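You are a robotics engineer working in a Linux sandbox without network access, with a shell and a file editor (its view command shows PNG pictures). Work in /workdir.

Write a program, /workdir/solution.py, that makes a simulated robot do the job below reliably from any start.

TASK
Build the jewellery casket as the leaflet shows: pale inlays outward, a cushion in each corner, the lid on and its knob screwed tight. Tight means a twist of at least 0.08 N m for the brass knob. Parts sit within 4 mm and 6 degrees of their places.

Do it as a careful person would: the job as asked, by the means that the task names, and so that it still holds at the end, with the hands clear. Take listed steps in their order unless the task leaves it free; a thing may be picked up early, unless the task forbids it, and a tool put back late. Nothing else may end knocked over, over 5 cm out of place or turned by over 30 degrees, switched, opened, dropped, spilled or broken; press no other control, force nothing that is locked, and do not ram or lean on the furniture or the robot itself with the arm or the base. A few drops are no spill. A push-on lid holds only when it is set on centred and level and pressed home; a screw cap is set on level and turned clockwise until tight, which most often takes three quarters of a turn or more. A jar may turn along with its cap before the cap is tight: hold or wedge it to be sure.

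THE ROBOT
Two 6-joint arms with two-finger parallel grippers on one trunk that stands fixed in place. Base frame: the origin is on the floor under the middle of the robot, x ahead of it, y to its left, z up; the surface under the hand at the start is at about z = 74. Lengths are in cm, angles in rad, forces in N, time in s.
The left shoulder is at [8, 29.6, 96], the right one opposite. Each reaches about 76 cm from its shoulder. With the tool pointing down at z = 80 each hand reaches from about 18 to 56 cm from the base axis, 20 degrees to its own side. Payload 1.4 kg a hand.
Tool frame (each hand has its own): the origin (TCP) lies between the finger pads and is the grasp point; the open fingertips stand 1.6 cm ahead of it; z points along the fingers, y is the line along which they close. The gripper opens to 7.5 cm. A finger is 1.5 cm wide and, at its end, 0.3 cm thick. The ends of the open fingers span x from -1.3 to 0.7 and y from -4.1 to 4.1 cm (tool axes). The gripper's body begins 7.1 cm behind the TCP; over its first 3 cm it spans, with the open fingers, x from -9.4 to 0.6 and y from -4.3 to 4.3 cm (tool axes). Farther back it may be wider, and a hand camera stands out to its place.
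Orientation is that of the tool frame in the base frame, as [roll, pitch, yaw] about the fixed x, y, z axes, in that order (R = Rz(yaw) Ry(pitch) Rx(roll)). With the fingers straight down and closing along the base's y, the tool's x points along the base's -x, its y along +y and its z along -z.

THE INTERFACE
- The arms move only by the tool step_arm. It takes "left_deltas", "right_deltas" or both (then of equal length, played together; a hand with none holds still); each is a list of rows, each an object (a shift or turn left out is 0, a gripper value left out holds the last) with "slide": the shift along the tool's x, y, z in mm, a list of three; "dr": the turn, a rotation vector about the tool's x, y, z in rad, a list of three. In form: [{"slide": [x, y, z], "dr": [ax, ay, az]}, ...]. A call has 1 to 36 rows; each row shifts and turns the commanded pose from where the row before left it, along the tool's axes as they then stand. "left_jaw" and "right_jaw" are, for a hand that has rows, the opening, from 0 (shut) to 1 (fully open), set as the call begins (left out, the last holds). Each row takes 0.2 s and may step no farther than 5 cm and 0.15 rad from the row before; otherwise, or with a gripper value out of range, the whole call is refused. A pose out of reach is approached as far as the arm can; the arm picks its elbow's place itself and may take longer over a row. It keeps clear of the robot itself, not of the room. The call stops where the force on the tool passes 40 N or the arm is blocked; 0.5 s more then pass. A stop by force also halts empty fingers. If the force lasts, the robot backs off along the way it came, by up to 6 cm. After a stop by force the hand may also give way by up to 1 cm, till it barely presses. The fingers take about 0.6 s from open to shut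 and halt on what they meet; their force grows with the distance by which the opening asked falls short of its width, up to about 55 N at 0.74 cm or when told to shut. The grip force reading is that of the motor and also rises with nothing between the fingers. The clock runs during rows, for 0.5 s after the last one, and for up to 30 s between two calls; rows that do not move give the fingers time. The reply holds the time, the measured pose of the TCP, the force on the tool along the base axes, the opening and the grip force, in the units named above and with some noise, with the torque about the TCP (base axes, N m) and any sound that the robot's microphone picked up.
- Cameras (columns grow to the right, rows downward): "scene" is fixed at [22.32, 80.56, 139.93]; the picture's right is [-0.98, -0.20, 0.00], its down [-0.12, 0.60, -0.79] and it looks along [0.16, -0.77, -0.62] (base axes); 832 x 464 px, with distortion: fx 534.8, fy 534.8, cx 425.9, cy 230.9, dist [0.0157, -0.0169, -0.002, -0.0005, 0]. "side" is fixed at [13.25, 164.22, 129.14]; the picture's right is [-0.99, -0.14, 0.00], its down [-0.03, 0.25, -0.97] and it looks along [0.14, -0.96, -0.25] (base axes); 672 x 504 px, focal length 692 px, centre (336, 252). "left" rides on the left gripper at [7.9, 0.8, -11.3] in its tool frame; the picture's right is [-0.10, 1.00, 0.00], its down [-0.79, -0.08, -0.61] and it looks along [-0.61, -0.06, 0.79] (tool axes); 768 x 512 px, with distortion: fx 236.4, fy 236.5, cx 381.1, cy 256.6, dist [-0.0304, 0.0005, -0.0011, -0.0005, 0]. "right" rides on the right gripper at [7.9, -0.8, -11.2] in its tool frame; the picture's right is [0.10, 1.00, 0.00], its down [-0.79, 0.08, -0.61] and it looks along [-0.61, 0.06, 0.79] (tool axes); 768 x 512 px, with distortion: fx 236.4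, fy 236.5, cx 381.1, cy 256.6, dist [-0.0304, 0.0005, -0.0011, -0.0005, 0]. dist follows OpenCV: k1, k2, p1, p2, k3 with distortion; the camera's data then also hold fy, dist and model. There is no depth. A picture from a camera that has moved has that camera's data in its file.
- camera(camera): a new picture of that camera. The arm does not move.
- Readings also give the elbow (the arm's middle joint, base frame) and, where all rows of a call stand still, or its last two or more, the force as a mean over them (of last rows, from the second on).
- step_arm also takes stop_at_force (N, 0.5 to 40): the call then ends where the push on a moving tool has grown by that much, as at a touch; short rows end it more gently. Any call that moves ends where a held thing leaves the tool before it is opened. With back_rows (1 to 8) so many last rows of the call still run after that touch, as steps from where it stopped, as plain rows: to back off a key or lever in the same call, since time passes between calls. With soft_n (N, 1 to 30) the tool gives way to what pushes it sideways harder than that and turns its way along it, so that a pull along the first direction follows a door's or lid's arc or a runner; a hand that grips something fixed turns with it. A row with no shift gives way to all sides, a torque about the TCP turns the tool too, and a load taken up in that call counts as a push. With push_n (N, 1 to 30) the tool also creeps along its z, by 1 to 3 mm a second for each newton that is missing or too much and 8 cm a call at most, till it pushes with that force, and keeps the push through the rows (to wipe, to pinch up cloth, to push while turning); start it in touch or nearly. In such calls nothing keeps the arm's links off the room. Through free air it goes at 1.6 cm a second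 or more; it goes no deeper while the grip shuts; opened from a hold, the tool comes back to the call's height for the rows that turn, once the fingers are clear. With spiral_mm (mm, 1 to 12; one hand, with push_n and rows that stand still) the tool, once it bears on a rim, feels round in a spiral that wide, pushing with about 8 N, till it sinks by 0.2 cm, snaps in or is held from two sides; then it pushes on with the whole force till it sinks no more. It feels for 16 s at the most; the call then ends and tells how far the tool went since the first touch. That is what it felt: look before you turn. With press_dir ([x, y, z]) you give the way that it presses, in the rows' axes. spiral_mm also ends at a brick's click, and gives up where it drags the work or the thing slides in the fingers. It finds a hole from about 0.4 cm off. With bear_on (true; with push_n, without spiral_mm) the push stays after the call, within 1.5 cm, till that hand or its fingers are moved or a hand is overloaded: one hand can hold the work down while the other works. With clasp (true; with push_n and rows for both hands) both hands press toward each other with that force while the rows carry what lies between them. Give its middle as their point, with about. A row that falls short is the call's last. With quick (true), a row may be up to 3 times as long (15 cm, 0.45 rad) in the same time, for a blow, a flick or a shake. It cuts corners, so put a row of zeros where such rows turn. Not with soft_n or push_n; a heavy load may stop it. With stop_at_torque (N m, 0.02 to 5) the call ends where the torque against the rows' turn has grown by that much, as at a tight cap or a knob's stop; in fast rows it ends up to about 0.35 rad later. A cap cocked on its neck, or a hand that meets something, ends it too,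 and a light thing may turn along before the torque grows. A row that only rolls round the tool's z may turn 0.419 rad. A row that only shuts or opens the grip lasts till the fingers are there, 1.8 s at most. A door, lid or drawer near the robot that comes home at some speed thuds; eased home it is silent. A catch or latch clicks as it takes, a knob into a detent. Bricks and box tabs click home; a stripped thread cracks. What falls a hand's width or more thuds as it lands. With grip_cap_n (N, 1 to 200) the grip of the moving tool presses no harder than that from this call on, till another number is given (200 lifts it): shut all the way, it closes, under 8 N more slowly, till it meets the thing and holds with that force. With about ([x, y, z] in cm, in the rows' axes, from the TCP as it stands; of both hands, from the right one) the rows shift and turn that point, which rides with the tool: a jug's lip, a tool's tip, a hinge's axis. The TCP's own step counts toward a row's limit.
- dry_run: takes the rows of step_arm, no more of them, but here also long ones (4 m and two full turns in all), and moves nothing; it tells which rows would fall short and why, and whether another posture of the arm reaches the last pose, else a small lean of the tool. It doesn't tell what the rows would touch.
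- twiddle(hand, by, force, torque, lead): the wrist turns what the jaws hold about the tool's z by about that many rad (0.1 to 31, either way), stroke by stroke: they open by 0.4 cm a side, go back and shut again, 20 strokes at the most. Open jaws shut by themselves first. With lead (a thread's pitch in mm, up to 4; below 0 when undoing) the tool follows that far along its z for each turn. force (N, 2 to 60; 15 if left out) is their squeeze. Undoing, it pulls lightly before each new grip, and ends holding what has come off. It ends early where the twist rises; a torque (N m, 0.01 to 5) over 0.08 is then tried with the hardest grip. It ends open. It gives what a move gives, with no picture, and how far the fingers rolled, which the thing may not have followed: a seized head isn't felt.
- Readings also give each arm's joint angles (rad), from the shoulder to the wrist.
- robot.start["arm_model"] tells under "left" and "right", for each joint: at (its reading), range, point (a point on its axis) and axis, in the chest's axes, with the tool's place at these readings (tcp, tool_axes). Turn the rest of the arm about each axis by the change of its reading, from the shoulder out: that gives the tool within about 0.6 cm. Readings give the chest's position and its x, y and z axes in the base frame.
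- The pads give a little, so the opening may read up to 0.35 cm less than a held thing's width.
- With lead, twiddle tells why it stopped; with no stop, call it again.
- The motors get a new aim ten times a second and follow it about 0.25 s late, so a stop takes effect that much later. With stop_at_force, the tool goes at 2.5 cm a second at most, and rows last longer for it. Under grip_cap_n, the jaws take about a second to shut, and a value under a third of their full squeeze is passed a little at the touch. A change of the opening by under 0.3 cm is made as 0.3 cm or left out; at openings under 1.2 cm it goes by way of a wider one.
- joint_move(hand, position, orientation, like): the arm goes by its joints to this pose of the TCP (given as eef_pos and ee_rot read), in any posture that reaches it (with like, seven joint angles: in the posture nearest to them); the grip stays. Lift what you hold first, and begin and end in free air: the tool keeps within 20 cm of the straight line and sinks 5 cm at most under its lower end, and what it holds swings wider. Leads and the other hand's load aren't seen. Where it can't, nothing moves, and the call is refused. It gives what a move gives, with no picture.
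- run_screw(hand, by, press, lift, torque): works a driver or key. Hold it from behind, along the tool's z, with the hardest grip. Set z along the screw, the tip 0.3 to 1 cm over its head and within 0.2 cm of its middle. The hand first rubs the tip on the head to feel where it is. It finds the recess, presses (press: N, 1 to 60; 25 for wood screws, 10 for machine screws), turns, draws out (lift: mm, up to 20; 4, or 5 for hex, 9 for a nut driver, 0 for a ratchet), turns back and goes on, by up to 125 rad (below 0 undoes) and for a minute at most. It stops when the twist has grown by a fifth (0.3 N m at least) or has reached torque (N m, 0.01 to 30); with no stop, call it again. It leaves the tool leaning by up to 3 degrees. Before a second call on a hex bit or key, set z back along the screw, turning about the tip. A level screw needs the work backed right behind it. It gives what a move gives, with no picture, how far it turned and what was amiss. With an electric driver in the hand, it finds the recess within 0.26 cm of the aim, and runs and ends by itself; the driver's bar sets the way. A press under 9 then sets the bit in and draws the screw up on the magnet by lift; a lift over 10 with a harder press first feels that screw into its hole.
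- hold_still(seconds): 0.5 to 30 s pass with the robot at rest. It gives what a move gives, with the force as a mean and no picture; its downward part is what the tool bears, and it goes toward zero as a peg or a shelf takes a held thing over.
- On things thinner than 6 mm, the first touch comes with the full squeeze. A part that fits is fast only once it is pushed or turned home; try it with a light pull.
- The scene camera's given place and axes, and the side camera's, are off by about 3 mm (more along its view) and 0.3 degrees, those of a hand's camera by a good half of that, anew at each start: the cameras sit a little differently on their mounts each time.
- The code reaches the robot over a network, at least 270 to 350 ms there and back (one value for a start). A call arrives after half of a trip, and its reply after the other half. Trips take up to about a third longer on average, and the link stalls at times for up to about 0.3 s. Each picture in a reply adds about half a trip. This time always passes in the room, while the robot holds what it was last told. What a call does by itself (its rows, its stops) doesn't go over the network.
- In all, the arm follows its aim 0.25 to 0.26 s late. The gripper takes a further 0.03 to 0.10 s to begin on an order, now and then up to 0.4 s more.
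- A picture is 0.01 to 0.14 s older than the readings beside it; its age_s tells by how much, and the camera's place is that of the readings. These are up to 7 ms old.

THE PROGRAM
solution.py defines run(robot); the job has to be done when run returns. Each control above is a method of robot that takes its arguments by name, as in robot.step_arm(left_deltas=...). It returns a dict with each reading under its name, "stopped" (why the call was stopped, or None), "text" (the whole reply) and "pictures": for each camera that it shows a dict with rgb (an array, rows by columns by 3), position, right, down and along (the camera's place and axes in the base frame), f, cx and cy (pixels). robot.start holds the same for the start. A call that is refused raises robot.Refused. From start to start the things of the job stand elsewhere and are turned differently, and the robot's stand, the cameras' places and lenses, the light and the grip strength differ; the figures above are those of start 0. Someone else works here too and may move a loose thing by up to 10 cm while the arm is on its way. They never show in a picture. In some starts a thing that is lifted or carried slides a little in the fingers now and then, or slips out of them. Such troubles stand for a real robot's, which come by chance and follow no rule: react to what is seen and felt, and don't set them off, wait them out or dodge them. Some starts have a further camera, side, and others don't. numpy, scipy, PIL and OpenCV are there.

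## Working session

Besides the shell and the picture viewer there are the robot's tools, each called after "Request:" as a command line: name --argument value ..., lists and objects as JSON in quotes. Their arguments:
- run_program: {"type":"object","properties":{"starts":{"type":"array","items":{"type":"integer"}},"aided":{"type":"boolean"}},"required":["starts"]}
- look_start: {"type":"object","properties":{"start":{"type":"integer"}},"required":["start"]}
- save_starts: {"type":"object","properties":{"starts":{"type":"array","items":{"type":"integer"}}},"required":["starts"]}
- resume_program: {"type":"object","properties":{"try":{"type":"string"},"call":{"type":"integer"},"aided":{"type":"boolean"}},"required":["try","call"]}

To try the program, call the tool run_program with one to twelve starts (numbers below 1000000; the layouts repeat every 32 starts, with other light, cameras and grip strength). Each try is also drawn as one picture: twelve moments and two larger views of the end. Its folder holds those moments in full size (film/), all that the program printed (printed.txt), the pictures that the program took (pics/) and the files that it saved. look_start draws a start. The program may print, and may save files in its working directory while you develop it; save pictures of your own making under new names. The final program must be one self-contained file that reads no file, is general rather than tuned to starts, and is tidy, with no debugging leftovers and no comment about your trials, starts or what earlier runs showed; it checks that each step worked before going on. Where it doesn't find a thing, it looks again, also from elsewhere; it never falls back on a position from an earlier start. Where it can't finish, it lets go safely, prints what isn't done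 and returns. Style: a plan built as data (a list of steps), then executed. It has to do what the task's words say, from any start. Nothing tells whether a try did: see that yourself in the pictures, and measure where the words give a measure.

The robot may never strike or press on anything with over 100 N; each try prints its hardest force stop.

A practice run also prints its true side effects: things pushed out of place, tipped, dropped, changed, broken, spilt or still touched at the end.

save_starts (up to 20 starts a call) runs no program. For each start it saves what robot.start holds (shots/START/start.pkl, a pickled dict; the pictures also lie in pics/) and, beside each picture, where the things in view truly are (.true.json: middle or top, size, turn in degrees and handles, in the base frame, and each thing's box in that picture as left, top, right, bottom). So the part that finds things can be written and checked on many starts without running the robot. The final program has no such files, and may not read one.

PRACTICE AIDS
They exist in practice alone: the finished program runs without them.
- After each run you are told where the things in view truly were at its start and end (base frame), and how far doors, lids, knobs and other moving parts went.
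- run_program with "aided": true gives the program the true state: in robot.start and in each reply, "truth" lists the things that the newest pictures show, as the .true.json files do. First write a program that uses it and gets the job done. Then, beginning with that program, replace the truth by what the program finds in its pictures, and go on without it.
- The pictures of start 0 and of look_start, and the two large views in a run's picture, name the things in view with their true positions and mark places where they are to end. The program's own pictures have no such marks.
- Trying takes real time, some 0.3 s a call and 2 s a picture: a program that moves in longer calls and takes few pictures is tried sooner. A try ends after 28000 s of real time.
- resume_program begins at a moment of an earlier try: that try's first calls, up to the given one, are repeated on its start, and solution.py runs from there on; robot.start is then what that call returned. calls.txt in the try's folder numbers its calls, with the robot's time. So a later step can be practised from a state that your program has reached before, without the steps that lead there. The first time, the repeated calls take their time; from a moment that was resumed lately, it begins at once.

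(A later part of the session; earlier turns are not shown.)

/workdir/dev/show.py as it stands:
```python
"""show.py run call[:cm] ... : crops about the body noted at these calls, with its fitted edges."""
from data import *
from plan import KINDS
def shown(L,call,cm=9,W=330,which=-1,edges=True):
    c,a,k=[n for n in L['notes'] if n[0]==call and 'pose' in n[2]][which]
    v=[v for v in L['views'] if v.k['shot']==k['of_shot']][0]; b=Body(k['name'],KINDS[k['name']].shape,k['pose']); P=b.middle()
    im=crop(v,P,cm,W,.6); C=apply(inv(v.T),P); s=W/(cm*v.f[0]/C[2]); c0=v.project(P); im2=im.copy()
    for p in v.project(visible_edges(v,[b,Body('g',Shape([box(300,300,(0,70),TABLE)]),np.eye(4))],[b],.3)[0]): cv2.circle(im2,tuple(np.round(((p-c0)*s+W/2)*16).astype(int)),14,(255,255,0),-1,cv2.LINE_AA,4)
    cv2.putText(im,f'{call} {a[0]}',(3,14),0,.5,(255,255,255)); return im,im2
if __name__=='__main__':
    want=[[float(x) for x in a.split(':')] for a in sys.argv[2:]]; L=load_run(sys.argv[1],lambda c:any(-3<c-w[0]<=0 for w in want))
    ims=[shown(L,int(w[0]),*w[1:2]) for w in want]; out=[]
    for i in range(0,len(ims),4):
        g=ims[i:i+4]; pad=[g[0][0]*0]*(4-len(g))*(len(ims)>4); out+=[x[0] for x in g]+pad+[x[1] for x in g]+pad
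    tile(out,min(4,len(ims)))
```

```bash
cd /workdir; cat src/geom.py src/solid.py; cat dev/ed.py dev/nt.sh dev/sum.py dev/rot.py dev/pv.py dev/but2.py; cat build.py
```

```text
import numpy as np
from scipy.spatial.transform import Rotation
from devtools import *  # dev

# ---------------------------------------------------------------- geometry

X, Y, Z = np.eye(3)
DOWN = np.diag([-1., 1., -1.])
DEG = np.pi / 180


def expm(v):
    return Rotation.from_rotvec(v).as_matrix()


def logm(R):
    return Rotation.from_matrix(R).as_rotvec()


def rx(a):
    c, s = np.cos(a), np.sin(a)
    return np.array([[1, 0, 0], [0, c, -s], [0, s, c]])


def ry(a):
    c, s = np.cos(a), np.sin(a)
    return np.array([[c, 0, s], [0, 1, 0], [-s, 0, c]])


def rz(a):
    c, s = np.cos(a), np.sin(a)
    return np.array([[c, -s, 0], [s, c, 0], [0, 0, 1]])


def frame(p=(0, 0, 0), R=None):
    T = np.eye(4)
    T[:3, 3] = p
    if R is not None:
        T[:3, :3] = R
    return T


def inv(T):
    return frame(-T[:3, :3].T @ T[:3, 3], T[:3, :3].T)


def apply(T, P):
    return np.asarray(P, float) @ T[:3, :3].T + T[:3, 3]


def moved(T, x):
    """T shifted by x[:3] and turned by x[3:] along its own axes."""
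    return T @ frame(x[:3], expm(x[3:]))


def shifted(T, d):
    """T shifted along the base axes."""
    return frame(T[:3, 3] + d, T[:3, :3])


def twisted(T, x):
    """T shifted by x[:3] and turned by x[3:] along the base axes."""
    return frame(T[:3, 3] + x[:3], expm(x[3:]) @ T[:3, :3])


def twist(A, B):
    """Shift and turn, along the base axes, that take A to B."""
    return np.r_[B[:3, 3] - A[:3, 3], logm(B[:3, :3] @ A[:3, :3].T)]


def apart(A, B):
    """Distance and angle between two frames."""
    x = twist(A, B)
    return np.linalg.norm(x[:3]), np.linalg.norm(x[3:])


def between(A, B, step=1.5, turn=0.1):
    """Frames along the straight way from A (left out) to B."""
    x = twist(A, B)
    n = int(max(1, np.ceil(np.linalg.norm(x[:3]) / step), np.ceil(np.linalg.norm(x[3:]) / turn)))
    return [twisted(A, x * i / n) for i in range(1, n + 1)]


def downward(yaw=0., pitch=0., roll=0.):
    """Tool axes with the fingers down, then leant ahead (pitch), to the left (roll) and yawed."""
    return rz(yaw) @ ry(-pitch) @ rx(roll) @ DOWN


def heading(T):
    return np.arctan2(T[1, 0], T[0, 0])


def wrapped(a):
    return (a + np.pi) % (2 * np.pi) - np.pi


def unit(v):
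    return v / (np.linalg.norm(v, axis=-1, keepdims=True) + 1e-12)


def grid(*axes):
    return np.stack(np.meshgrid(*axes, indexing='ij'), -1).reshape(-1, len(axes))
from geom import *

# ---------------------------------------------------------------- solids made of boxes

AIR, TABLE, BEECH, FELT, WALNUT, VELVET, MAPLE, BRASS, PAPER, STEEL, UNKNOWN = range(11)
COLOURS = np.array([(1, 1, 1), (215, 185, 125), (215, 170, 105), (75, 110, 75), (115, 72, 42),
                    (145, 45, 52), (220, 190, 125), (190, 150, 50), (215, 200, 180), (70, 70, 72),
                    (190, 170, 150)], float)


def box(x, y, z, material=AIR):
    """Each extent is a half width about zero or a pair of bounds."""
    spans = np.array([(-a, a) if np.isscalar(a) else sorted(a) for a in (x, y, z)], float)
    return spans[:, 0], spans[:, 1], material


def cut(solid, *voids):
    """The boxes that are left of a box once the voids are taken out of it."""
    boxes = [solid]
    for void_lo, void_hi, _ in voids:
        left = []
        for lo, hi, material in boxes:
            if (np.minimum(hi, void_hi) - np.maximum(lo, void_lo) <= 1e-6).any():
                left.append((lo, hi, material))
                continue
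            for a in (2, 0, 1):
                axis = np.arange(3) == a
                if void_lo[a] > lo[a] + 1e-6:
                    left.append((lo, np.where(axis, void_lo, hi), material))
                    lo = np.where(axis, void_lo, lo)
                if void_hi[a] < hi[a] - 1e-6:
                    left.append((np.where(axis, void_hi, lo), hi, material))
                    hi = np.where(axis, void_hi, hi)
        boxes = left
    return boxes


def turned(profile, squareness=2.):
    """Points on rings (radius, height) about z; they are circles, or rounded squares if squarer."""
    way = np.stack([f(np.arange(40) * np.pi / 20) for f in (np.cos, np.sin)], 1)
    way /= np.linalg.norm(way, squareness, axis=1)[:, None]
    return np.vstack([np.c_[radius * way, np.full(40, z)] for radius, z in profile])


class Shape:
    """A union of boxes, with sample points (P) and directions (D) along its edges.

    A round thing also has skins: points on its convex pieces, whose outline is what pictures show of it.
    """

    def __init__(self, boxes, spacing=0.5, skins=()):
        self.skins = skins
        self.lo, self.hi, self.mat = (np.array(column) for column in zip(*boxes))
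        self.bounds, self.volume = np.array([self.lo.min(0), self.hi.max(0)]), (self.hi - self.lo).prod(1).sum()
        points, axes = [], []
        for lo, size in zip(self.lo, self.hi - self.lo):
            for a in np.flatnonzero((size > 0.12) & (size < 100)):
                n = int(max(1, round(min(size[a] / spacing, 1.7 * (size[a] / spacing) ** 0.75))))
                points.append(lo + size * np.roll(grid((np.arange(n) + 0.5) / n, (0, 1), (0, 1)), a, 1))
                axes += [a] * 4 * n
        P, A, E = np.vstack(points), np.array(axes), np.eye(3)
        around = np.sort([self.material(P + 0.02 * (u * E[(A + 1) % 3] + v * E[(A + 2) % 3]))
                          for u in (-1, 1) for v in (-1, 1)], 0)
        air = (around == AIR).sum(0)
        keep = np.flatnonzero((air == 1) | (air == 3) | ((air == 2) & (around[2] != around[3])))
        keep = keep[np.unique(np.round(2 * P[keep] / spacing + 0.13), axis=0, return_index=True)[1]]
        self.P, self.D = (np.vstack(skins), None) if skins else (P[keep], E[A[keep]])

    def material(self, P):
        inside = ((P[:, None] > self.lo) & (P[:, None] < self.hi)).all(2)
        return np.where(inside.any(1), self.mat[::-1][inside[:, ::-1].argmax(1)], AIR)

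    def cast(self, origin, rays):
        """The rays that hit, with the length, material and face axis of each hit."""
        k = 1 / np.where(np.abs(rays) < 1e-9, 1e-9, rays).T
        a, b = (self.bounds - origin)[:, :, None] * k
        near = np.flatnonzero(np.minimum(a, b).max(0) < np.maximum(a, b).min(0))
        k = k[:, near]
        best, mat, axis = np.full(len(near), np.inf), np.zeros(len(near), int), np.zeros(len(near), int)
        for lo, hi, material in zip(self.lo - origin, self.hi - origin, self.mat) if len(near) else ():
            a, b = lo[:, None] * k, hi[:, None] * k
            enter = np.minimum(a, b)
            t = enter.max(0)
            hit = np.flatnonzero((t < np.maximum(a, b).min(0)) & (t > 0) & (t < best + 1e-4))
            best[hit], mat[hit], axis[hit] = t[hit], material, enter[:, hit].argmax(0)
        ok = np.isfinite(best)
        return near[ok], best[ok], mat[ok], axis[ok]


class Body:
    """A named shape at a pose T in the base frame; a firm one may serve as a landmark."""

    def __init__(self, name, shape, T, firm=False):
        self.name, self.shape, self.T, self.firm = name, shape, T, firm
        self.seat, self.barred, self.skew, self.merit, self.grooves = None, [], 0, 0, np.zeros(3)

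    def middle(self):
        return apply(self.T, self.shape.bounds.mean(0))


def cast(bodies, origin, rays):
    """For each ray: length to the first hit, its material, the body's number and the normal."""
    n = len(rays)
    length, mat, who, normal = np.full(n, 1e4), np.full(n, UNKNOWN), np.full(n, -1), np.zeros((n, 3))
    for j, body in enumerate(bodies):
        R = body.T[:3, :3]
        local = rays @ R
        hits = body.shape.cast((origin - body.T[:3, 3]) @ R, local)
        nearer = hits[1] < length[hits[0]]
        i, t, material, axis = (column[nearer] for column in hits)
        length[i], mat[i], who[i] = t, material, j
        normal[i] = -np.sign(local[i, axis])[:, None] * R.T[axis]
    return length, mat, who, normal
def sub(f,a,b,n=1):
    f='/workdir/src/'+f+'.py'; s=open(f).read(); assert s.count(a)>=1,(f,a); assert n==0 or s.count(a)==1,(f,a,'many'); open(f,'w').write(s.replace(a,b))
def span(f,a,b,new):
    f='/workdir/src/'+f+'.py'; s=open(f).read(); i=s.index(a); j=s.index(b,i) if b else len(s); open(f,'w').write(s[:i]+new+s[j:])
#!/bin/bash
# nt.sh run [from] [to] : notes without the routine lines
awk -v a=${2:-0} -v b=${3:-99999} '{c=$1; gsub(/[][]/,"",c)} /^\[[0-9]+\] /{n=c+0} n>=a && n<=b' /workdir/runs/$1/notes.txt | grep -E '^\[[0-9]+\] ' | grep -vE "${V:-follow|look |candidate|choose|slipped|TEXT|scene|rebase|pose$}" | sed -E 's/ +/ /g; s/\[ /[/g; s/ \]/]/g' | cut -c1-${W:-170}
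"""sum.py run : one line per start: per part  name lean pecks(left) ; troubles"""
import sys,glob,re
for d in sorted(glob.glob(f'/workdir/runs/{sys.argv[1]}_start*'),key=lambda d:int(d.split('start')[-1])):
    s=int(d.split('start')[-1]); out=f'{s}(L{s%32}):'; n=0
    try: lines=open(d+'/notes.txt').read().split('\n')
    except: continue
    for l in lines:
        m=re.match(r'\[(\d+)\] (\S+) ?(.*)',l)
        if not m: continue
        c,k,r=m.groups()
        if k=='CHECKPOINT': name=''.join(w[0] for w in r.split()).upper() if ' ' in r else r[0]; n=0; ck=c; lean=''
        if k=='move': side=r[0]+('' if 'True' in r else '*')
        if k=='insert': x=float(r.split('lean')[1].split()[0]); lean=f'~{x:.0f}' if x else ''
        if k=='landed': n+=1
        if k=='left': out+=f' {name}{side}{n if n else ""}{lean}'
        if k in('TROUBLE','CRASH','GIVEUP','DONE','EVENT'): out+=f'\n    [{ck}-{c}] {k} {name}{side}{n}{lean}: {r[-200:]} |'
    print(out)
from data import *
import work
from work import *
def at(d,call):
    cks=sorted(glob.glob(f'/workdir/runs/{d}/ck*.pkl')); ck=[f for f in cks if int(f[-8:-4])<call][-1]; J=load_ck(ck)
    L=load_run(d,lambda c:call-2<=c<=call); N=L['notes']
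    c,a,k=[n for n in N if n[0]==call and 'pose' in n[2]][-1]
    mv=[n for n in N if n[1][0]=='move' and n[0]<=call][-1]; side=mv[1][1]; hand=[h for h in J['hands'] if h.side==side][0]
    body=min([b for b in J['world'].bodies if b.name==k['name']],key=lambda b:np.linalg.norm(b.middle()-mv[1][2])); body.T=k['pose']; body.firm=False
    views=L['views'][-2:]; 
    for v in views: v.tool=v.T@inv(hand.mount)
    return J['world'],hand,body,views
if __name__=='__main__':
  for a in sys.argv[1:]:
    d,call=a.split(':'); world,hand,body,views=at('031_start'+d,int(call)); T=body.T; tool=views[0].tool; out=[]
    for ang in range(-10,11,2):
        body.T=tool@PAD@frame(R=ry(ang*DEG))@inv(tool@PAD)@T
        s=[agreement(body,[v],world.bodies)[0][0] for v in views]; out.append(f'{s[0]:.0f}+{s[1]:.0f}')
    print(a,body.name,*out)
from shw import *
ims=[]
for a in sys.argv[1:]:
    d,*calls=a.split(':'); d=d if '_' in d else '031_start'+d; calls=[int(c) for c in calls]; L=load_run(d,lambda c:any(-3<c-w<=0 for w in calls))
    ims+=[shown(L,c,float(os.environ.get('CM',9)),220) for c in calls]
out=[]
for i in range(0,len(ims),6):
    g=ims[i:i+6]; pad=[g[0][0]*0]*(6-len(g)); out+=[x[0] for x in g]+pad+[x[1] for x in g]+pad
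tile(out,6)
from rot import *
rows=[]
for d in sorted(glob.glob('/workdir/runs/031_*'))[1::2]:
    d=os.path.basename(d); N=pickle.load(open(f'/workdir/runs/{d}/log.pkl','rb'))['notes']
    want=[(c,a,k) for c,a,k in N if k.get('name')=='cushion' and a[0]=='inspect']
    if not want: continue
    L=load_run(d,lambda c:any(0<=w[0]-c<=1 for w in want)); out=[]
    for c,a,k in want:
        ck=[f for f in sorted(glob.glob(f'/workdir/runs/{d}/ck*.pkl')) if int(f[-8:-4])<c][-1]; W=load_ck(ck)['world']
        v=[v for v in L['views'] if v.k['shot']<=k['of_shot'] and v.what[0]=='look'][-1]
        b=min(W.loose('cushion'),key=lambda b:apart(b.T,k['pose'])[0]); b.T=k['pose']; b.grooves=np.zeros(3)
        refine(b,[v],W.bodies,span=0.45); p=find_button(v,b,W.bodies)
        if p is None: continue
        ray=unit(apply(b.T,2.9*Z)-v.T[:3,3])@b.T[:3,:3]; h=unit(ray*(1,1,0))
        out.append(f"{c}:{np.degrees(np.arccos(b.T[2,2])):.0f}d tan{np.hypot(*ray[:2])/-ray[2]:.1f} {p@h*10:.1f},{np.cross(h,p)[2]*10:.1f} m{b.merit:.2f}|")
    print(d[-4:],*out)
"""Joins src/*.py into one self-contained file: build.py [out]"""
import re,sys
ORDER='geom solid kit see find arm room hand plan work job'.split()
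HEAD='''"""Builds the jewellery casket as its leaflet shows, with two soft arms and their cameras.

A model of the kit is fitted to the pictures: that finds the parts, and tells where each hand truly is.
PLAN, near the end of this file, lists the steps; Job carries them out and checks each one.
"""
'''
imports,body=set(),[]
for m in ORDER:
    lines=[]
    for l in open(f'/workdir/src/{m}.py').read().split('\n'):
        if l.rstrip().endswith('# dev'): continue
        if re.match(r'(from \S+ )?import ',l):
            if not re.match(r'from (%s|devtools) '%'|'.join(ORDER),l): imports.add(l)
            continue
        lines.append(l)
    body.append('\n'.join(lines).strip('\n'))
std=sorted(l for l in imports if not re.search('numpy|scipy|cv2',l)); third=sorted(imports-set(std),key=lambda l:(l.startswith('from'),l))
text=HEAD+'\n'.join(std)+'\n\n'+'\n'.join(third)+'\n\n'+'\n\n\n'.join(body)+'\n'
open(sys.argv[1] if len(sys.argv)>1 else '/workdir/solution.py','w').write(text)
compile(text,'solution','exec'); print(len(text.split('\n')),'lines')
```

```bash
cd /workdir/dev; python sum.py 031 | cut -c1-230; cat data.py shw.py
```

```text
2016(L0):
    [32-33] TROUBLE pl0: the left arm would not be let there |
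    [34-42] TROUBLE pl0: the post lies otherwise than it seemed |
    [44-49] TROUBLE pl0: the post lies otherwise than it seemed |
    [50-51] TROUBLE pl0: the left arm would not be let there |
    [52-72] EVENT pl0: slid 7.999 47 6.241 [-0.01  0.79 -0.97  0.06  0.01  0.01] | pl7
    [129-132] TROUBLE pr0: the right arm would not be let there |
    [133-134] TROUBLE pr0: the right arm would not be let there |
    [135-137] TROUBLE pl0: the left arm would not be let there |
    [138-143] TROUBLE pl0: the post lies otherwise than it seemed | pl24 pl30
    [805-812] TROUBLE pr0: the post lies otherwise than it seemed |
    [814-833] EVENT pr0: slid -12.167 33 8.221 [  1.53  -0.44 -12.68   0.14  -0.24   0.37] |
    [814-837] EVENT pr0: slid -6.466 40 5.725 [  0.03   0.05 -12.2   -0.06  -0.02   0.  ] | pr1
    [851-1406] TROUBLE LPl40: the long panel does not go in | LPl40
    [1435-1439] TROUBLE LPl0: the long panel is not where it was seen |
    [1440-1520] EVENT LPl4: slid 9.599 109 7.439 [ 0.14 -1.08 -0.96 -0.01 -0.04 -0.06] |
    [1440-1537] TROUBLE LPl6: the long panel does not go in | LPl6 LPl1
    [1590-1619] TROUBLE LPl0: no long panel is found that a hand can bring to its place |
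    [1620-1649] TROUBLE LPl0: no long panel is found that a hand can bring to its place |
    [1650-1679] TROUBLE LPl0: no long panel is found that a hand can bring to its place |
    [1650-1679] GIVEUP LPl0: no long panel is found that a hand can bring to its place |
2017(L1): pr1 pl1
    [115-124] TROUBLE pr0: the post lies otherwise than it seemed |
    [125-129] TROUBLE pr0: the post lies otherwise than it seemed |
    [130-136] TROUBLE pr0: the post lies otherwise than it seemed |
    [137-141] TROUBLE pr0: the post lies otherwise than it seemed | pr2 pr2 cr* LPl1 LPl1 SPl1 SPl1 LDl1 CDl1 CDl1
    [570-591] EVENT cl0: slid 2.597 42 7.684 [ 0.14  0.79 -2.71 -0.04 -0.01 -0.01] | cl
    [600-623] EVENT cr0: slid 6.453 52 5.116 [-0.01  0.01 -6.67 -0.01  0.02 -0.01] | cr cr
    [666-688] EVENT cr0: slid 7.339 57 5.7 [-0.32 -0.02 -0.72 -0.01 -0.15  0.02] | cr
    [666-706] TROUBLE cr0: the cushion has not gone all the way down |
    [707-736] TROUBLE cr0: no cushion is found that a hand can bring to its place |
    [737-766] TROUBLE cr0: no cushion is found that a hand can bring to its place |
    [767-796] TROUBLE cr0: no cushion is found that a hand can bring to its place |
    [797-826] TROUBLE cr0: no cushion is found that a hand can bring to its place |
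    [797-826] GIVEUP cr0: no cushion is found that a hand can bring to its place |
2018(L2):
    [32-39] TROUBLE pl0: the post lies otherwise than it seemed |
    [40-47] TROUBLE pr0: the post lies otherwise than it seemed |
    [48-57] TROUBLE pl0: the post lies otherwise than it seemed |
    [58-65] TROUBLE pr0: the post lies otherwise than it seemed |
    [66-75] TROUBLE pl0: the post lies otherwise than it seemed |
    [76-83] TROUBLE pr0: the post lies otherwise than it seemed |
    [84-93] TROUBLE pl0: the post lies otherwise than it seemed |
    [94-101] TROUBLE pr0: the post lies otherwise than it seemed |
    [102-111] TROUBLE pl0: the post lies otherwise than it seemed |
    [112-119] TROUBLE pr0: the post lies otherwise than it seemed |
    [120-129] TROUBLE pl0: the post lies otherwise than it seemed |
    [130-137] TROUBLE pr0: the post lies otherwise than it seemed |
    [138-147] TROUBLE pl0: the post lies otherwise than it seemed |
    [148-155] TROUBLE pr0: the post lies otherwise than it seemed |
    [156-165] TROUBLE pl0: the post lies otherwise than it seemed |
    [166-173] TROUBLE pr0: the post lies otherwise than it seemed | cr* cr* cr*
    [326-347] EVENT pl0: slid 5.706 27 3.622 [-0.04 -0.44 -0.84 -0.18  0.01  0.01] | pl2
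    [375-380] TROUBLE pl*0: the post lies otherwise than it seemed |
    [381-388] TROUBLE pl*0: the post lies otherwise than it seemed |
    [390-394] TROUBLE pl*0: the post lies otherwise than it seemed | pl* pr* pr2 pl2
    [562-585] EVENT pl0: slid 5.284 27 4.609 [-0.01 -0.12 -1.83 -0.06 -0.01  0.02] | pl1 LPl2
    [654-669] EVENT LPl0: slid 4.737 54 9.052 [ 0.25 -0.34 -4.21 -0.04  0.26 -0.41] | LPl2
    [704-788] TROUBLE SPl6: the short panel does not go in | SPl6 SPl1 SPl1 LDl1 CDl1 CDl1 cl cr
    [1055-1071] TROUBLE cl0: the fingers did not close on the cushion |
    [1073-1077] TROUBLE cl0: the cushion lies otherwise than it seemed |
    [1078-1098] EVENT cl0: slid 5.321 40 5.616 [-0.08  0.52 -3.19 -0.09  0.01  0.01] | cl
    [1106-1128] EVENT cr0: slid -2.525 55 6.086 [ -0.02  -0.84 -10.68   0.04  -0.01   0.  ] | cr lr2
    [1386-1412] DONE ml0:  |
2020(L4): pl20 pl*
    [270-277] TROUBLE pr0: the post is not where it was seen | pr*
    [339-344] TROUBLE pr*0: the post lies otherwise than it seemed | pr1
    [382-408] EVENT pl0: slid -1.662 26 4.092 [ 0.09 -0.96 -2.25  0.01 -0.04 -0.01] |
    [382-896] TROUBLE pl40: the post does not go in | pl40
    [912-1465] TROUBLE pl40: the post does not go in | pl40 cr* kl*
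    [1607-1617] TROUBLE pr*0: the post lies otherwise than it seemed | pr*
    [1650-1654] TROUBLE pl*0: the left arm would not be let there |
    [1655-1661] TROUBLE pl*0: the left arm would not be let there |
    [1663-1671] TROUBLE pl*0: the post lies otherwise than it seemed |
    [1673-1674] TROUBLE pl*0: the left arm would not be let there |
    [1675-1676] TROUBLE pl*0: the left arm would not be let there |
    [1677-1681] TROUBLE pl*0: the post lies otherwise than it seemed |
    [1682-1689] TROUBLE pl*0: the post lies otherwise than it seemed |
    [1691-1695] TROUBLE pl*0: the post lies otherwise than it seemed |
    [1696-1697] TROUBLE pl*0: the left arm would not be let there |
    [1698-1703] TROUBLE pl*0: the post lies otherwise than it seemed |
    [1705-1713] TROUBLE pl*0: the post lies otherwise than it seemed |
    [1715-1719] TROUBLE pl*0: the post lies otherwise than it seemed |
    [1720-1727] TROUBLE pl*0: the post lies otherwise than it seemed |
    [1729-1733] TROUBLE pl*0: the post lies otherwise than it seemed |
    [1734-1739] TROUBLE pl*0: the post lies otherwise than it seemed | pl* pl*
    [1802-1807] TROUBLE pl0: the post lies otherwise than it seemed | pl1
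    [1850-1853] TROUBLE pr0: the right arm would not be let there |
    [1854-1855] TROUBLE pr0: the right arm would not be let there |
    [1856-1858] TROUBLE pl*0: the left arm would not be let there |
    [1859-1861] TROUBLE pr*0: the right arm would not be let there |
    [1862-1863] TROUBLE pr*0: the right arm would not be let there |
    [1864-1872] TROUBLE pr*0: the post lies otherwise than it seemed |
    [1874-1875] TROUBLE pr*0: the right arm would not be let there |
    [1876-1877] TROUBLE pr*0: the right arm would not be let there |
    [1878-1885] TROUBLE pl*0: the post lies otherwise than it seemed |
    [1887-1897] TROUBLE pr*0: the post lies otherwise than it seemed |
    [1899-1906] TROUBLE pl*0: the post lies otherwise than it seemed | pr*
    [1908-1941] GIVEUP pr*0: the post takes too many moves |
2022(L6):
    [31-41] TROUBLE pr*0: the post is not where it was seen | pr*
    [103-110] TROUBLE pl*0: the post lies otherwise than it seemed |
    [111-115] TROUBLE pl*0: the post lies otherwise than it seemed | pl* pr1 pl1 pr2
    [273-295] EVENT pl0: slid 3.945 19 6.854 [ 0.51 -1.45 -3.34 -0.17 -0.12 -0.07] |
    [273-478] TROUBLE pl17: the post does not go in | pl17 pl1 LPl7 LPl15
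    [785-805] EVENT SPl0: slid 15.965 75 16.46 [ 1.26  0.   -5.99 -0.04 -0.22  0.14] | SPl1 SPl2 LDl1
    [909-922] TROUBLE CDl0: the left arm was stopped: stopped in row 1 (left hand): the force on the tool passed its limit at 40 N (the readings are from after the stop); the commanded pose is now the measured one | CDl1
    [964-989] EVENT CDl0: slid 11.831 41 8.659 [ 0.11 -0.03 -0.99 -0.01  0.1  -0.01] | CDl5
    [1052-1076] EVENT cr0: slid -6.27 42 6.433 [ 0.07  1.25 -0.67  0.05 -0.01  0.  ] | cr cl
    [1085-1119] TROUBLE cl0: the cushion has not gone all the way down | cr
    [1150-1174] EVENT cl0: slid -6.891 36 3.982 [ -0.22   0.91 -10.4   -0.03   0.01  -0.01] | cl
    [1182-1211] TROUBLE cl0: no cushion is found that a hand can bring to its place |
    [1212-1241] TROUBLE cl0: no cushion is found that a hand can bring to its place |
    [1242-1271] TROUBLE cl0: no cushion is found that a hand can bring to its place |
    [1272-1301] TROUBLE cl0: no cushion is found that a hand can bring to its place |
    [1272-1301] GIVEUP cl0: no cushion is found that a hand can bring to its place |
2023(L7):
    [32-51] EVENT pr*0: slid 32.015 84 6.047 [ 0.4  -0.19 -0.73  0.03  0.11  0.1 ] | pr*
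    [64-77] TROUBLE pl*0: the left arm was stopped: stopped in row 7 (left hand): the force on the tool passed its limit at 40 N (the readings are from after the stop); the commanded pose is now the measured one | pl* pl1 pl1 pl1
    [227-232] TROUBLE pl0: the post is not where it was seen |
    [262-291] TROUBLE pl0: no post is found that a hand can bring to its place |
    [292-297] TROUBLE pl*0: the post lies otherwise than it seemed |
    [298-305] TROUBLE pr0: the post is out of reach that way | pl* pr5
    [414-436] EVENT LPl0: slid 21.442 52 7.083 [-0.09 -0.89 -3.1   0.13 -0.02  0.35] |
    [414-564] TROUBLE LPl10: the long panel does not go in | LPl10 LPl1
    [635-650] EVENT LPl0: slid 33.257 80 8.302 [ 0.09  0.02 -3.72  0.05  0.06  0.08] | LPl2 SPl1
    [724-739] EVENT SPl0: slid 17.511 65 5.773 [-0.55 -0.4  -1.32  0.23  0.25 -0.23] | SPl6 LDl1 CDl2
    [896-916] EVENT CDl0: slid 10.214 44 3.882 [ 0.78 -0.05 -3.88 -0.03  0.05 -0.06] |
    [896-994] TROUBLE CDl5: the cross divider does not go in | CDl5
    [1008-1027] EVENT CDl0: slid 12.006 49 4.184 [ 1.08 -0.08 -3.98  0.03  0.06  0.05] |
    [1008-1113] EVENT CDl6: slid 15.559 45 4.837 [ 0.87 -0.06 -0.89 -0.02 -0.09  0.04] |
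    [1008-1150] TROUBLE CDl9: the cross divider does not go in | CDl9
    [1167-1187] EVENT CDl0: slid 9.189 46 9.518 [-0.94 -0.   -5.09  0.04 -0.02 -0.05] |
    [1167-1223] EVENT CDl3: slid 16.464 50 4.679 [ 1.23 -0.08 -0.75 -0.03 -0.02  0.09] |
    [1167-1241] TROUBLE CDl5: the cross divider does not go in | CDl5
    [1255-1270] EVENT CDl0: slid 12.347 56 5.1 [ 1.02 -0.65 -4.56 -0.02 -0.18 -0.61] |
    [1255-1338] TROUBLE CDl5: the cross divider does not go in | CDl5
    [1353-1372] EVENT CDl0: slid 8.238 47 9.681 [-0.9   0.03 -4.29  0.03  0.04 -0.08] |
    [1353-1375] EVENT CDl0: slid 16.804 49 4.803 [ 0.06  0.   -0.98  0.01 -0.07  0.01] |
    [1353-1423] TROUBLE CDl5: the cross divider does not go in | CDl5
    [1438-1457] EVENT CDl0: slid 7.039 45 10.062 [-0.03 -0.01 -4.15  0.01 -0.04 -0.  ] |
    [1438-1521] TROUBLE CDl5: the cross divider does not go in | CDl5
    [1535-1554] EVENT CDl0: slid 10.017 48 6.298 [ 1.14 -0.09 -3.98  0.01  0.01  0.05] |
    [1535-1567] EVENT CDl1: slid 14.71 45 4.732 [ 0.16 -0.   -0.94  0.01 -0.1   0.01] |
    [1535-1603] TROUBLE CDl5: the cross divider does not go in | CDl5
    [1617-1636] EVENT CDl0: slid 6.362 46 12.573 [-0.9  -0.04 -4.2   0.03 -0.09 -0.1 ] |
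    [1617-1708] TROUBLE CDl5: the cross divider does not go in |
    [1617-1708] GIVEUP CDl5: the cross divider does not go in | CDl5
2025(L9):
    [32-39] TROUBLE pr*0: the post is not where it was seen | pl1
    [140-147] TROUBLE pr*0: the post is not where it was seen |
    [177-184] TROUBLE pr*0: the post lies otherwise than it seemed |
    [185-189] TROUBLE pr*0: the post is not where it was seen |
    [219-226] TROUBLE pr*0: the post is not where it was seen | pr4 pl2
    [349-378] TROUBLE pl0: no post is found that a hand can bring to its place |
    [379-386] TROUBLE pr0: the post lies otherwise than it seemed |
    [387-393] TROUBLE pr0: the post lies otherwise than it seemed |
    [394-398] TROUBLE pr0: the post lies otherwise than it seemed |
    [399-403] TROUBLE pr*0: the post lies otherwise than it seemed |
    [404-408] TROUBLE pr0: the post is not where it was seen |
    [409-438] TROUBLE pr0: no post is found that a hand can bring to its place | pl* pr*
    [508-513] TROUBLE pr0: the post lies otherwise than it seemed | pr24 LPl2~2 LPl7 SPl1 SPl2 LDl1 CDl1 CDl1 cr cr
    [1235-1254] EVENT cr0: slid 26.874 62 8.052 [-0.37 -0.34 -1.64 -0.07 -0.04  0.09] |
    [1235-1258] EVENT cr0: slid -6.809 39 11.418 [ 0.01 -1.94 -0.9  -0.27 -0.   -0.  ] | cr
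    [1235-1267] TROUBLE cr0: the cushion has not gone all the way down | cr
    [1299-1328] TROUBLE cr0: no cushion is found that a hand can bring to its place |
    [1329-1358] TROUBLE cr0: no cushion is found that a hand can bring to its place |
    [1359-1388] TROUBLE cr0: no cushion is found that a hand can bring to its place |
    [1389-1418] TROUBLE cr0: no cushion is found that a hand can bring to its place |
    [1389-1418] GIVEUP cr0: no cushion is found that a hand can bring to its place |
2026(L10): pr1 pr2 pr6 pl3 cr*
    [310-327] EVENT cr*0: slid 18.443 54 9.19 [-0.59 -0.35 -2.06 -0.1  -0.01  0.02] | cr* kr* LPl1 LPl2
    [523-542] EVENT SPl0: slid 26.841 71 5.338 [ 0.68 -0.1  -1.58 -0.04  0.07  0.14] |
    [523-875] TROUBLE SPl40: the short panel does not go in | SPl40 SPl2 SPl1
    [994-1014] EVENT LDl0: slid 13.137 57 7.559 [ 0.02  1.09 -2.    0.01 -0.01  0.04] | LDl6 CDl2 CDl1
    [1183-1191] TROUBLE cl0: the cushion is out of reach that way | cr
    [1242-1271] EVENT cr0: slid 9.836 66 9.681 [-0.76 -0.31 -1.79 -0.07  0.29  0.  ] | cr cr cr lr1
    [1609-1635] TROUBLE ml0: the left arm was stopped: stopped in row 5 (left hand): the arm was blocked; the commanded pose is now the measured one |
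    [1635-1661] TROUBLE ml0: the left arm was stopped: stopped in row 5 (left hand): the arm was blocked; the commanded pose is now the measured one |
    [1661-1698] DONE ml0:  |
2027(L11): pr1 pl2 pr2
    [186-191] TROUBLE pr0: the post lies otherwise than it seemed |
    [192-196] TROUBLE pr*0: the post lies otherwise than it seemed |
    [197-201] TROUBLE pr*0: the post lies otherwise than it seemed |
    [202-217] EVENT pr0: slid 30.486 69 7.643 [ 0.09  0.16 -0.08 -0.05  0.06 -0.14] | pr1 cr*
    [267-275] TROUBLE cr*0: the cushion is not where it was seen | cr* LPl1
    [435-450] EVENT LPl0: slid 23.092 91 9.514 [-0.2  -1.27 -5.08  0.37 -0.06  0.37] |
    [435-508] TROUBLE LPl5: the long panel does not go in | LPl5 LPl1 SPl1 SPl1 LDl1
    [678-701] EVENT CDl0: slid 10.588 42 8.838 [ 0.76 -0.02 -3.96 -0.03  0.1   0.  ] |
    [678-727] EVENT CDl2: slid 15.675 46 5.284 [ 0.88  0.   -0.85 -0.01  0.02  0.01] |
    [678-768] TROUBLE CDl5: the cross divider does not go in | CDl5
    [785-800] EVENT CDl0: slid 12.756 38 4.881 [-0.24 -0.17 -2.15 -0.07  0.1  -0.14] |
    [785-807] EVENT CDl0: slid 10.168 44 10.34 [ 1.1   0.06 -2.47 -0.03 -0.06  0.03] |
    [785-893] EVENT CDl6: slid 15.074 52 4.23 [-1.04  0.09 -1.23  0.01 -0.05 -0.01] |
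    [785-902] TROUBLE CDl7: the cross divider does not go in | CDl7
    [916-935] EVENT CDl0: slid 5.539 43 3.985 [ 0.08 -0.17 -3.21 -0.01 -0.09 -0.06] | CDl2
    [968-984] EVENT CDl0: slid 4.572 37 7.654 [ 0.08 -0.96 -2.46  0.02 -0.03  0.14] | CDl1 cr
    [1042-1065] EVENT cl0: slid 14.659 60 6.486 [ 0.18  0.96 -1.23 -0.01 -0.04 -0.03] | cl
    [1042-1074] TROUBLE cl0: the cushion has not gone all the way down | cr
    [1075-1107] TROUBLE cr0: the cushion has not gone all the way down |
    [1108-1128] EVENT cr0: slid -9.073 61 19.144 [ -0.04  -0.06 -12.25  -0.     0.01   0.01] | cr
    [1139-1168] TROUBLE cr0: no cushion is found that a hand can bring to its place |
    [1169-1198] TROUBLE cr0: no cushion is found that a hand can bring to its place |
    [1199-1228] TROUBLE cr0: no cushion is found that a hand can bring to its place |
    [1199-1228] GIVEUP cr0: no cushion is found that a hand can bring to its place |
2037(L21): pr2 pl* pr*
    [126-160] TROUBLE pr*0: the post has not gone all the way down |
    [161-168] TROUBLE pl0: the post is not where it was seen |
    [198-205] TROUBLE pr*0: the post lies otherwise than it seemed | pr*
    [235-245] TROUBLE pl0: the post lies otherwise than it seemed |
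    [246-329] TROUBLE pl5: the post does not go in | pl5 cl* cr* kr* pr* pl1
    [562-588] EVENT pr0: slid 10.502 37 4.876 [ 0.07 -0.19 -1.85 -0.06  0.    0.02] | pr1
    [610-639] TROUBLE pr0: no post is found that a hand can bring to its place | pr*
    [675-680] TROUBLE pr*0: the post lies otherwise than it seemed | pr*
    [681-714] TROUBLE pr*0: the post has not gone all the way down |
    [715-723] TROUBLE pl0: the post lies otherwise than it seemed |
    [724-729] TROUBLE pl0: the post lies otherwise than it seemed |
    [730-735] TROUBLE pl0: the post lies otherwise than it seemed |
    [736-741] TROUBLE pl0: the post lies otherwise than it seemed |
    [742-747] TROUBLE pl0: the post lies otherwise than it seemed |
    [748-753] TROUBLE pl0: the post lies otherwise than it seemed |
    [754-761] TROUBLE pl0: the post lies otherwise than it seemed |
    [762-767] TROUBLE pl0: the post lies otherwise than it seemed |
    [768-791] EVENT pl0: slid 15.34 39 3.925 [-0.11  0.02 -1.04 -0.02  0.03 -0.  ] | pl1
    [808-825] EVENT LPl0: slid 15.482 74 15.649 [ 0.01  0.81 -2.09 -0.2   0.06  0.22] | LPl1 LPl1 SPl1
    [931-946] EVENT SPl0: slid 11.773 61 5.054 [-0.37 -0.41 -0.86  0.11  0.14 -0.19] | SPl6
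    [1040-1056] EVENT LDl0: slid 17.265 86 6.396 [ 0.15  1.23 -2.51  0.25 -0.1   0.25] | LDl1
    [1080-1101] EVENT CDl0: slid 8.848 47 5.502 [ 1.16 -0.16 -2.17 -0.04  0.02 -0.03] | CDl4
    [1136-1159] EVENT CDl0: slid 16.934 53 4.316 [ 0.09 -0.08 -1.73  0.   -0.01 -0.01] | CDl1
    [1172-1193] EVENT cl0: slid 4.843 68 5.455 [ 0.11  0.48 -3.12 -0.13 -0.02 -0.01] | cl cr
    [1236-1258] EVENT cl0: slid 13.294 74 6.672 [-0.09  0.87 -1.65 -0.04  0.    0.01] | cl cr lr16
    [1658-1684] DONE mr0:  |
2040(L24):
    [32-59] EVENT pr0: slid -1.245 24 5.596 [-0.12  0.69 -3.26 -0.09  0.02 -0.01] | pr1
    [72-75] TROUBLE pl0: the left arm would not be let there |
    [76-78] TROUBLE pr*0: the right arm would not be let there |
    [79-103] EVENT pl0: slid 13.206 34 4.121 [-0.13 -0.02 -1.82  0.01  0.1  -0.  ] | pl1
    [121-122] TROUBLE pl0: the left arm would not be let there | pl1
    [165-168] TROUBLE pr0: the right arm would not be let there |
    [169-170] TROUBLE pr0: the right arm would not be let there |
    [171-172] TROUBLE pr*0: the right arm would not be let there |
    [173-175] TROUBLE pl*0: the left arm would not be let there |
    [176-177] TROUBLE pl0: the left arm would not be let there |
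    [178-179] TROUBLE pl0: the left arm would not be let there |
    [180-182] TROUBLE pr*0: the right arm would not be let there |
    [183-184] TROUBLE pr*0: the right arm would not be let there |
    [185-186] TROUBLE pr*0: the right arm would not be let there |
    [187-188] TROUBLE pr*0: the right arm would not be let there |
    [189-191] TROUBLE pl*0: the left arm would not be let there |
    [257-260] TROUBLE pr0: the right arm would not be let there |
    [261-262] TROUBLE pr0: the right arm would not be let there |
    [263-264] TROUBLE pr0: the right arm would not be let there |
    [265-266] TROUBLE pr*0: the right arm would not be let there |
    [267-268] TROUBLE pr*0: the right arm would not be let there |
    [269-270] TROUBLE pr*0: the right arm would not be let there |
    [271-273] TROUBLE pl*0: the left arm would not be let there |
    [274-275] TROUBLE pl*0: the left arm would not be let there |
    [276-278] TROUBLE pr0: the right arm would not be let there |
    [279-281] TROUBLE pl*0: the left arm would not be let there |
    [282-283] TROUBLE pl*0: the left arm would not be let there |
    [284-285] TROUBLE pl*0: the left arm would not be let there |
    [286-287] TROUBLE pl*0: the left arm would not be let there |
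    [288-290] TROUBLE pr*0: the right arm would not be let there |
    [291-292] TROUBLE pr*0: the right arm would not be let there |
    [293-294] TROUBLE pr*0: the right arm would not be let there |
    [295-296] TROUBLE pr*0: the right arm would not be let there |
    [297-298] TROUBLE pr*0: the right arm would not be let there |
    [299-301] TROUBLE pl*0: the left arm would not be let there |
    [302-303] TROUBLE pl*0: the left arm would not be let there |
    [304-305] TROUBLE pl*0: the left arm would not be let there |
    [306-307] TROUBLE pl*0: the left arm would not be let there |
    [308-309] TROUBLE pl*0: the left arm would not be let there |
    [310-338] TROUBLE pl*0: no post is found that a hand can bring to its place |
    [339-342] TROUBLE pr0: the right arm would not be let there |
    [339-342] GIVEUP pr0: the right arm would not be let there |
    [343-373] TROUBLE mr0: the left arm was stopped: out of reach |
2043(L27): pl1 pl1 pl1
    [147-176] TROUBLE pl0: no post is found that a hand can bring to its place |
    [177-206] TROUBLE pl0: no post is found that a hand can bring to its place |
    [207-236] TROUBLE pl0: no post is found that a hand can bring to its place |
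    [237-266] TROUBLE pl0: no post is found that a hand can bring to its place |
    [237-266] GIVEUP pl0: no post is found that a hand can bring to its place |
from dbg import *
from hand import *
import glob,os,sys,json
sys.path.insert(0,'/workdir')
from truth import things
STATE['quiet']=True
def load_pic(f):
    c=json.load(open(f[:-4]+'.json')); c['rgb']=cv2.imread(f)[...,::-1].copy(); return c
def load_run(d,calls=None):
    L=pickle.load(open(f'/workdir/runs/{d}/log.pkl','rb')); views=[]
    files=[f for f in sorted(glob.glob(f'/workdir/runs/{d}/pics/*.png'),key=lambda f:int(os.path.basename(f).split('_')[0]))]
    first=os.path.basename(files[0]).split('_')[0]; files=[f for f in files if os.path.basename(f).split('_')[0]!=first]
    for c,a,k in L['notes']:
        if ('pic' in k or 'shot' in k) and (calls is None or calls(c)):
            v=View(k['pic'] if 'pic' in k else load_pic(files[k['shot']-1])); v.T=k['T']; m=k['mask'] if 'pic' in k else np.frombuffer(zlib.decompress(k['mask']),np.uint8)
            v.mask=np.unpackbits(m)[:v.h*v.w].reshape(v.h,v.w)>0; v.call=c; v.what=a; v.k=k; views.append(v)
    L['views']=views; return L
def true_base(s):
    lid=[x for x in things(s%32) if x['name']=='casket lid'][0]['centre']; return np.array([lid[0]-3.7,lid[1]+25,0])
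def bgr(v): return (255*(v.rgb/255)**.7).astype(np.uint8)[...,::-1].copy()
def bench_of(L): return find_bench(View(L['start']['pictures']['scene']))
def true_loose(s,S):
    """True things expressed in the frame in which the run saw the bench (upright ones only are exact)."""
    M=S@frame(-true_base(s)); out=[]
    for t in things(s%32):
        if t['name']=='corner post': out.append(('post',M@frame(t['centre'],rz(t['yaw']*DEG)),t))
        if 'cushion' in t['name']: out.append(('cushion',M@frame(t['centre'],rz(t['yaw']*DEG)),t))
    return out
RUNS=[d for d in sorted(os.listdir('/workdir/runs')) if d[:3] in('009','010')]
def crop(v,P,cm=9,W=220,gamma=.8):
    C=apply(inv(v.T),P); c=v.project(P); s=W/(cm*v.f[0]/max(C[2],1))
    im=cv2.warpAffine(v.rgb.astype(np.float32),np.array([[s,0,W/2-s*c[0]],[0,s,W/2-s*c[1]]]),(W,W),flags=cv2.INTER_CUBIC)
    return (255*(im.clip(0,255)/255)**gamma).astype(np.uint8)[...,::-1].copy()
def load_ck(f):
    import kit, job
    class U(pickle.Unpickler):
        def persistent_load(s,n): return None if n in('robot','view') else getattr(kit,n)
    return U(open(f,'rb')).load()
"""shw.py run call[:cm] ... : like show.py, but the hand camera's picture (top) with fitted edges (below)."""
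from data import *
from plan import KINDS
def shown(L,call,cm=9,W=330):
    c,a,k=[n for n in L['notes'] if n[0]==call and 'pose' in n[2]][-1]
    v=[v for v in L['views'] if v.k['shot']<=k['of_shot'] and v.what[0]=='look'][-1]; b=Body(k['name'],KINDS[k['name']].shape,k['pose']); P=b.middle()
    im=crop(v,P,cm,W,.6); C=apply(inv(v.T),P); s=W/(cm*v.f[0]/C[2]); c0=v.project(P); im2=im.copy()
    for p in v.project(visible_edges(v,[b,Body('g',Shape([box(300,300,(0,70),TABLE)]),np.eye(4))],[b],.3)[0]): cv2.circle(im2,tuple(np.round(((p-c0)*s+W/2)*16).astype(int)),14,(255,255,0),-1,cv2.LINE_AA,4)
    cv2.putText(im,f'{call} {a[0]}',(3,14),0,.5,(255,255,255)); return im,im2
if __name__=='__main__':
    want=[[float(x) for x in a.split(':')] for a in sys.argv[2:]]; L=load_run(sys.argv[1],lambda c:any(-3<c-w[0]<=0 for w in want))
    ims=[shown(L,int(w[0]),*w[1:2]) for w in want]; out=[]
    for i in range(0,len(ims),4):
        g=ims[i:i+4]; pad=[g[0][0]*0]*(4-len(g))*(len(ims)>4); out+=[x[0] for x in g]+pad+[x[1] for x in g]+pad
    tile(out,min(4,len(ims)))
```

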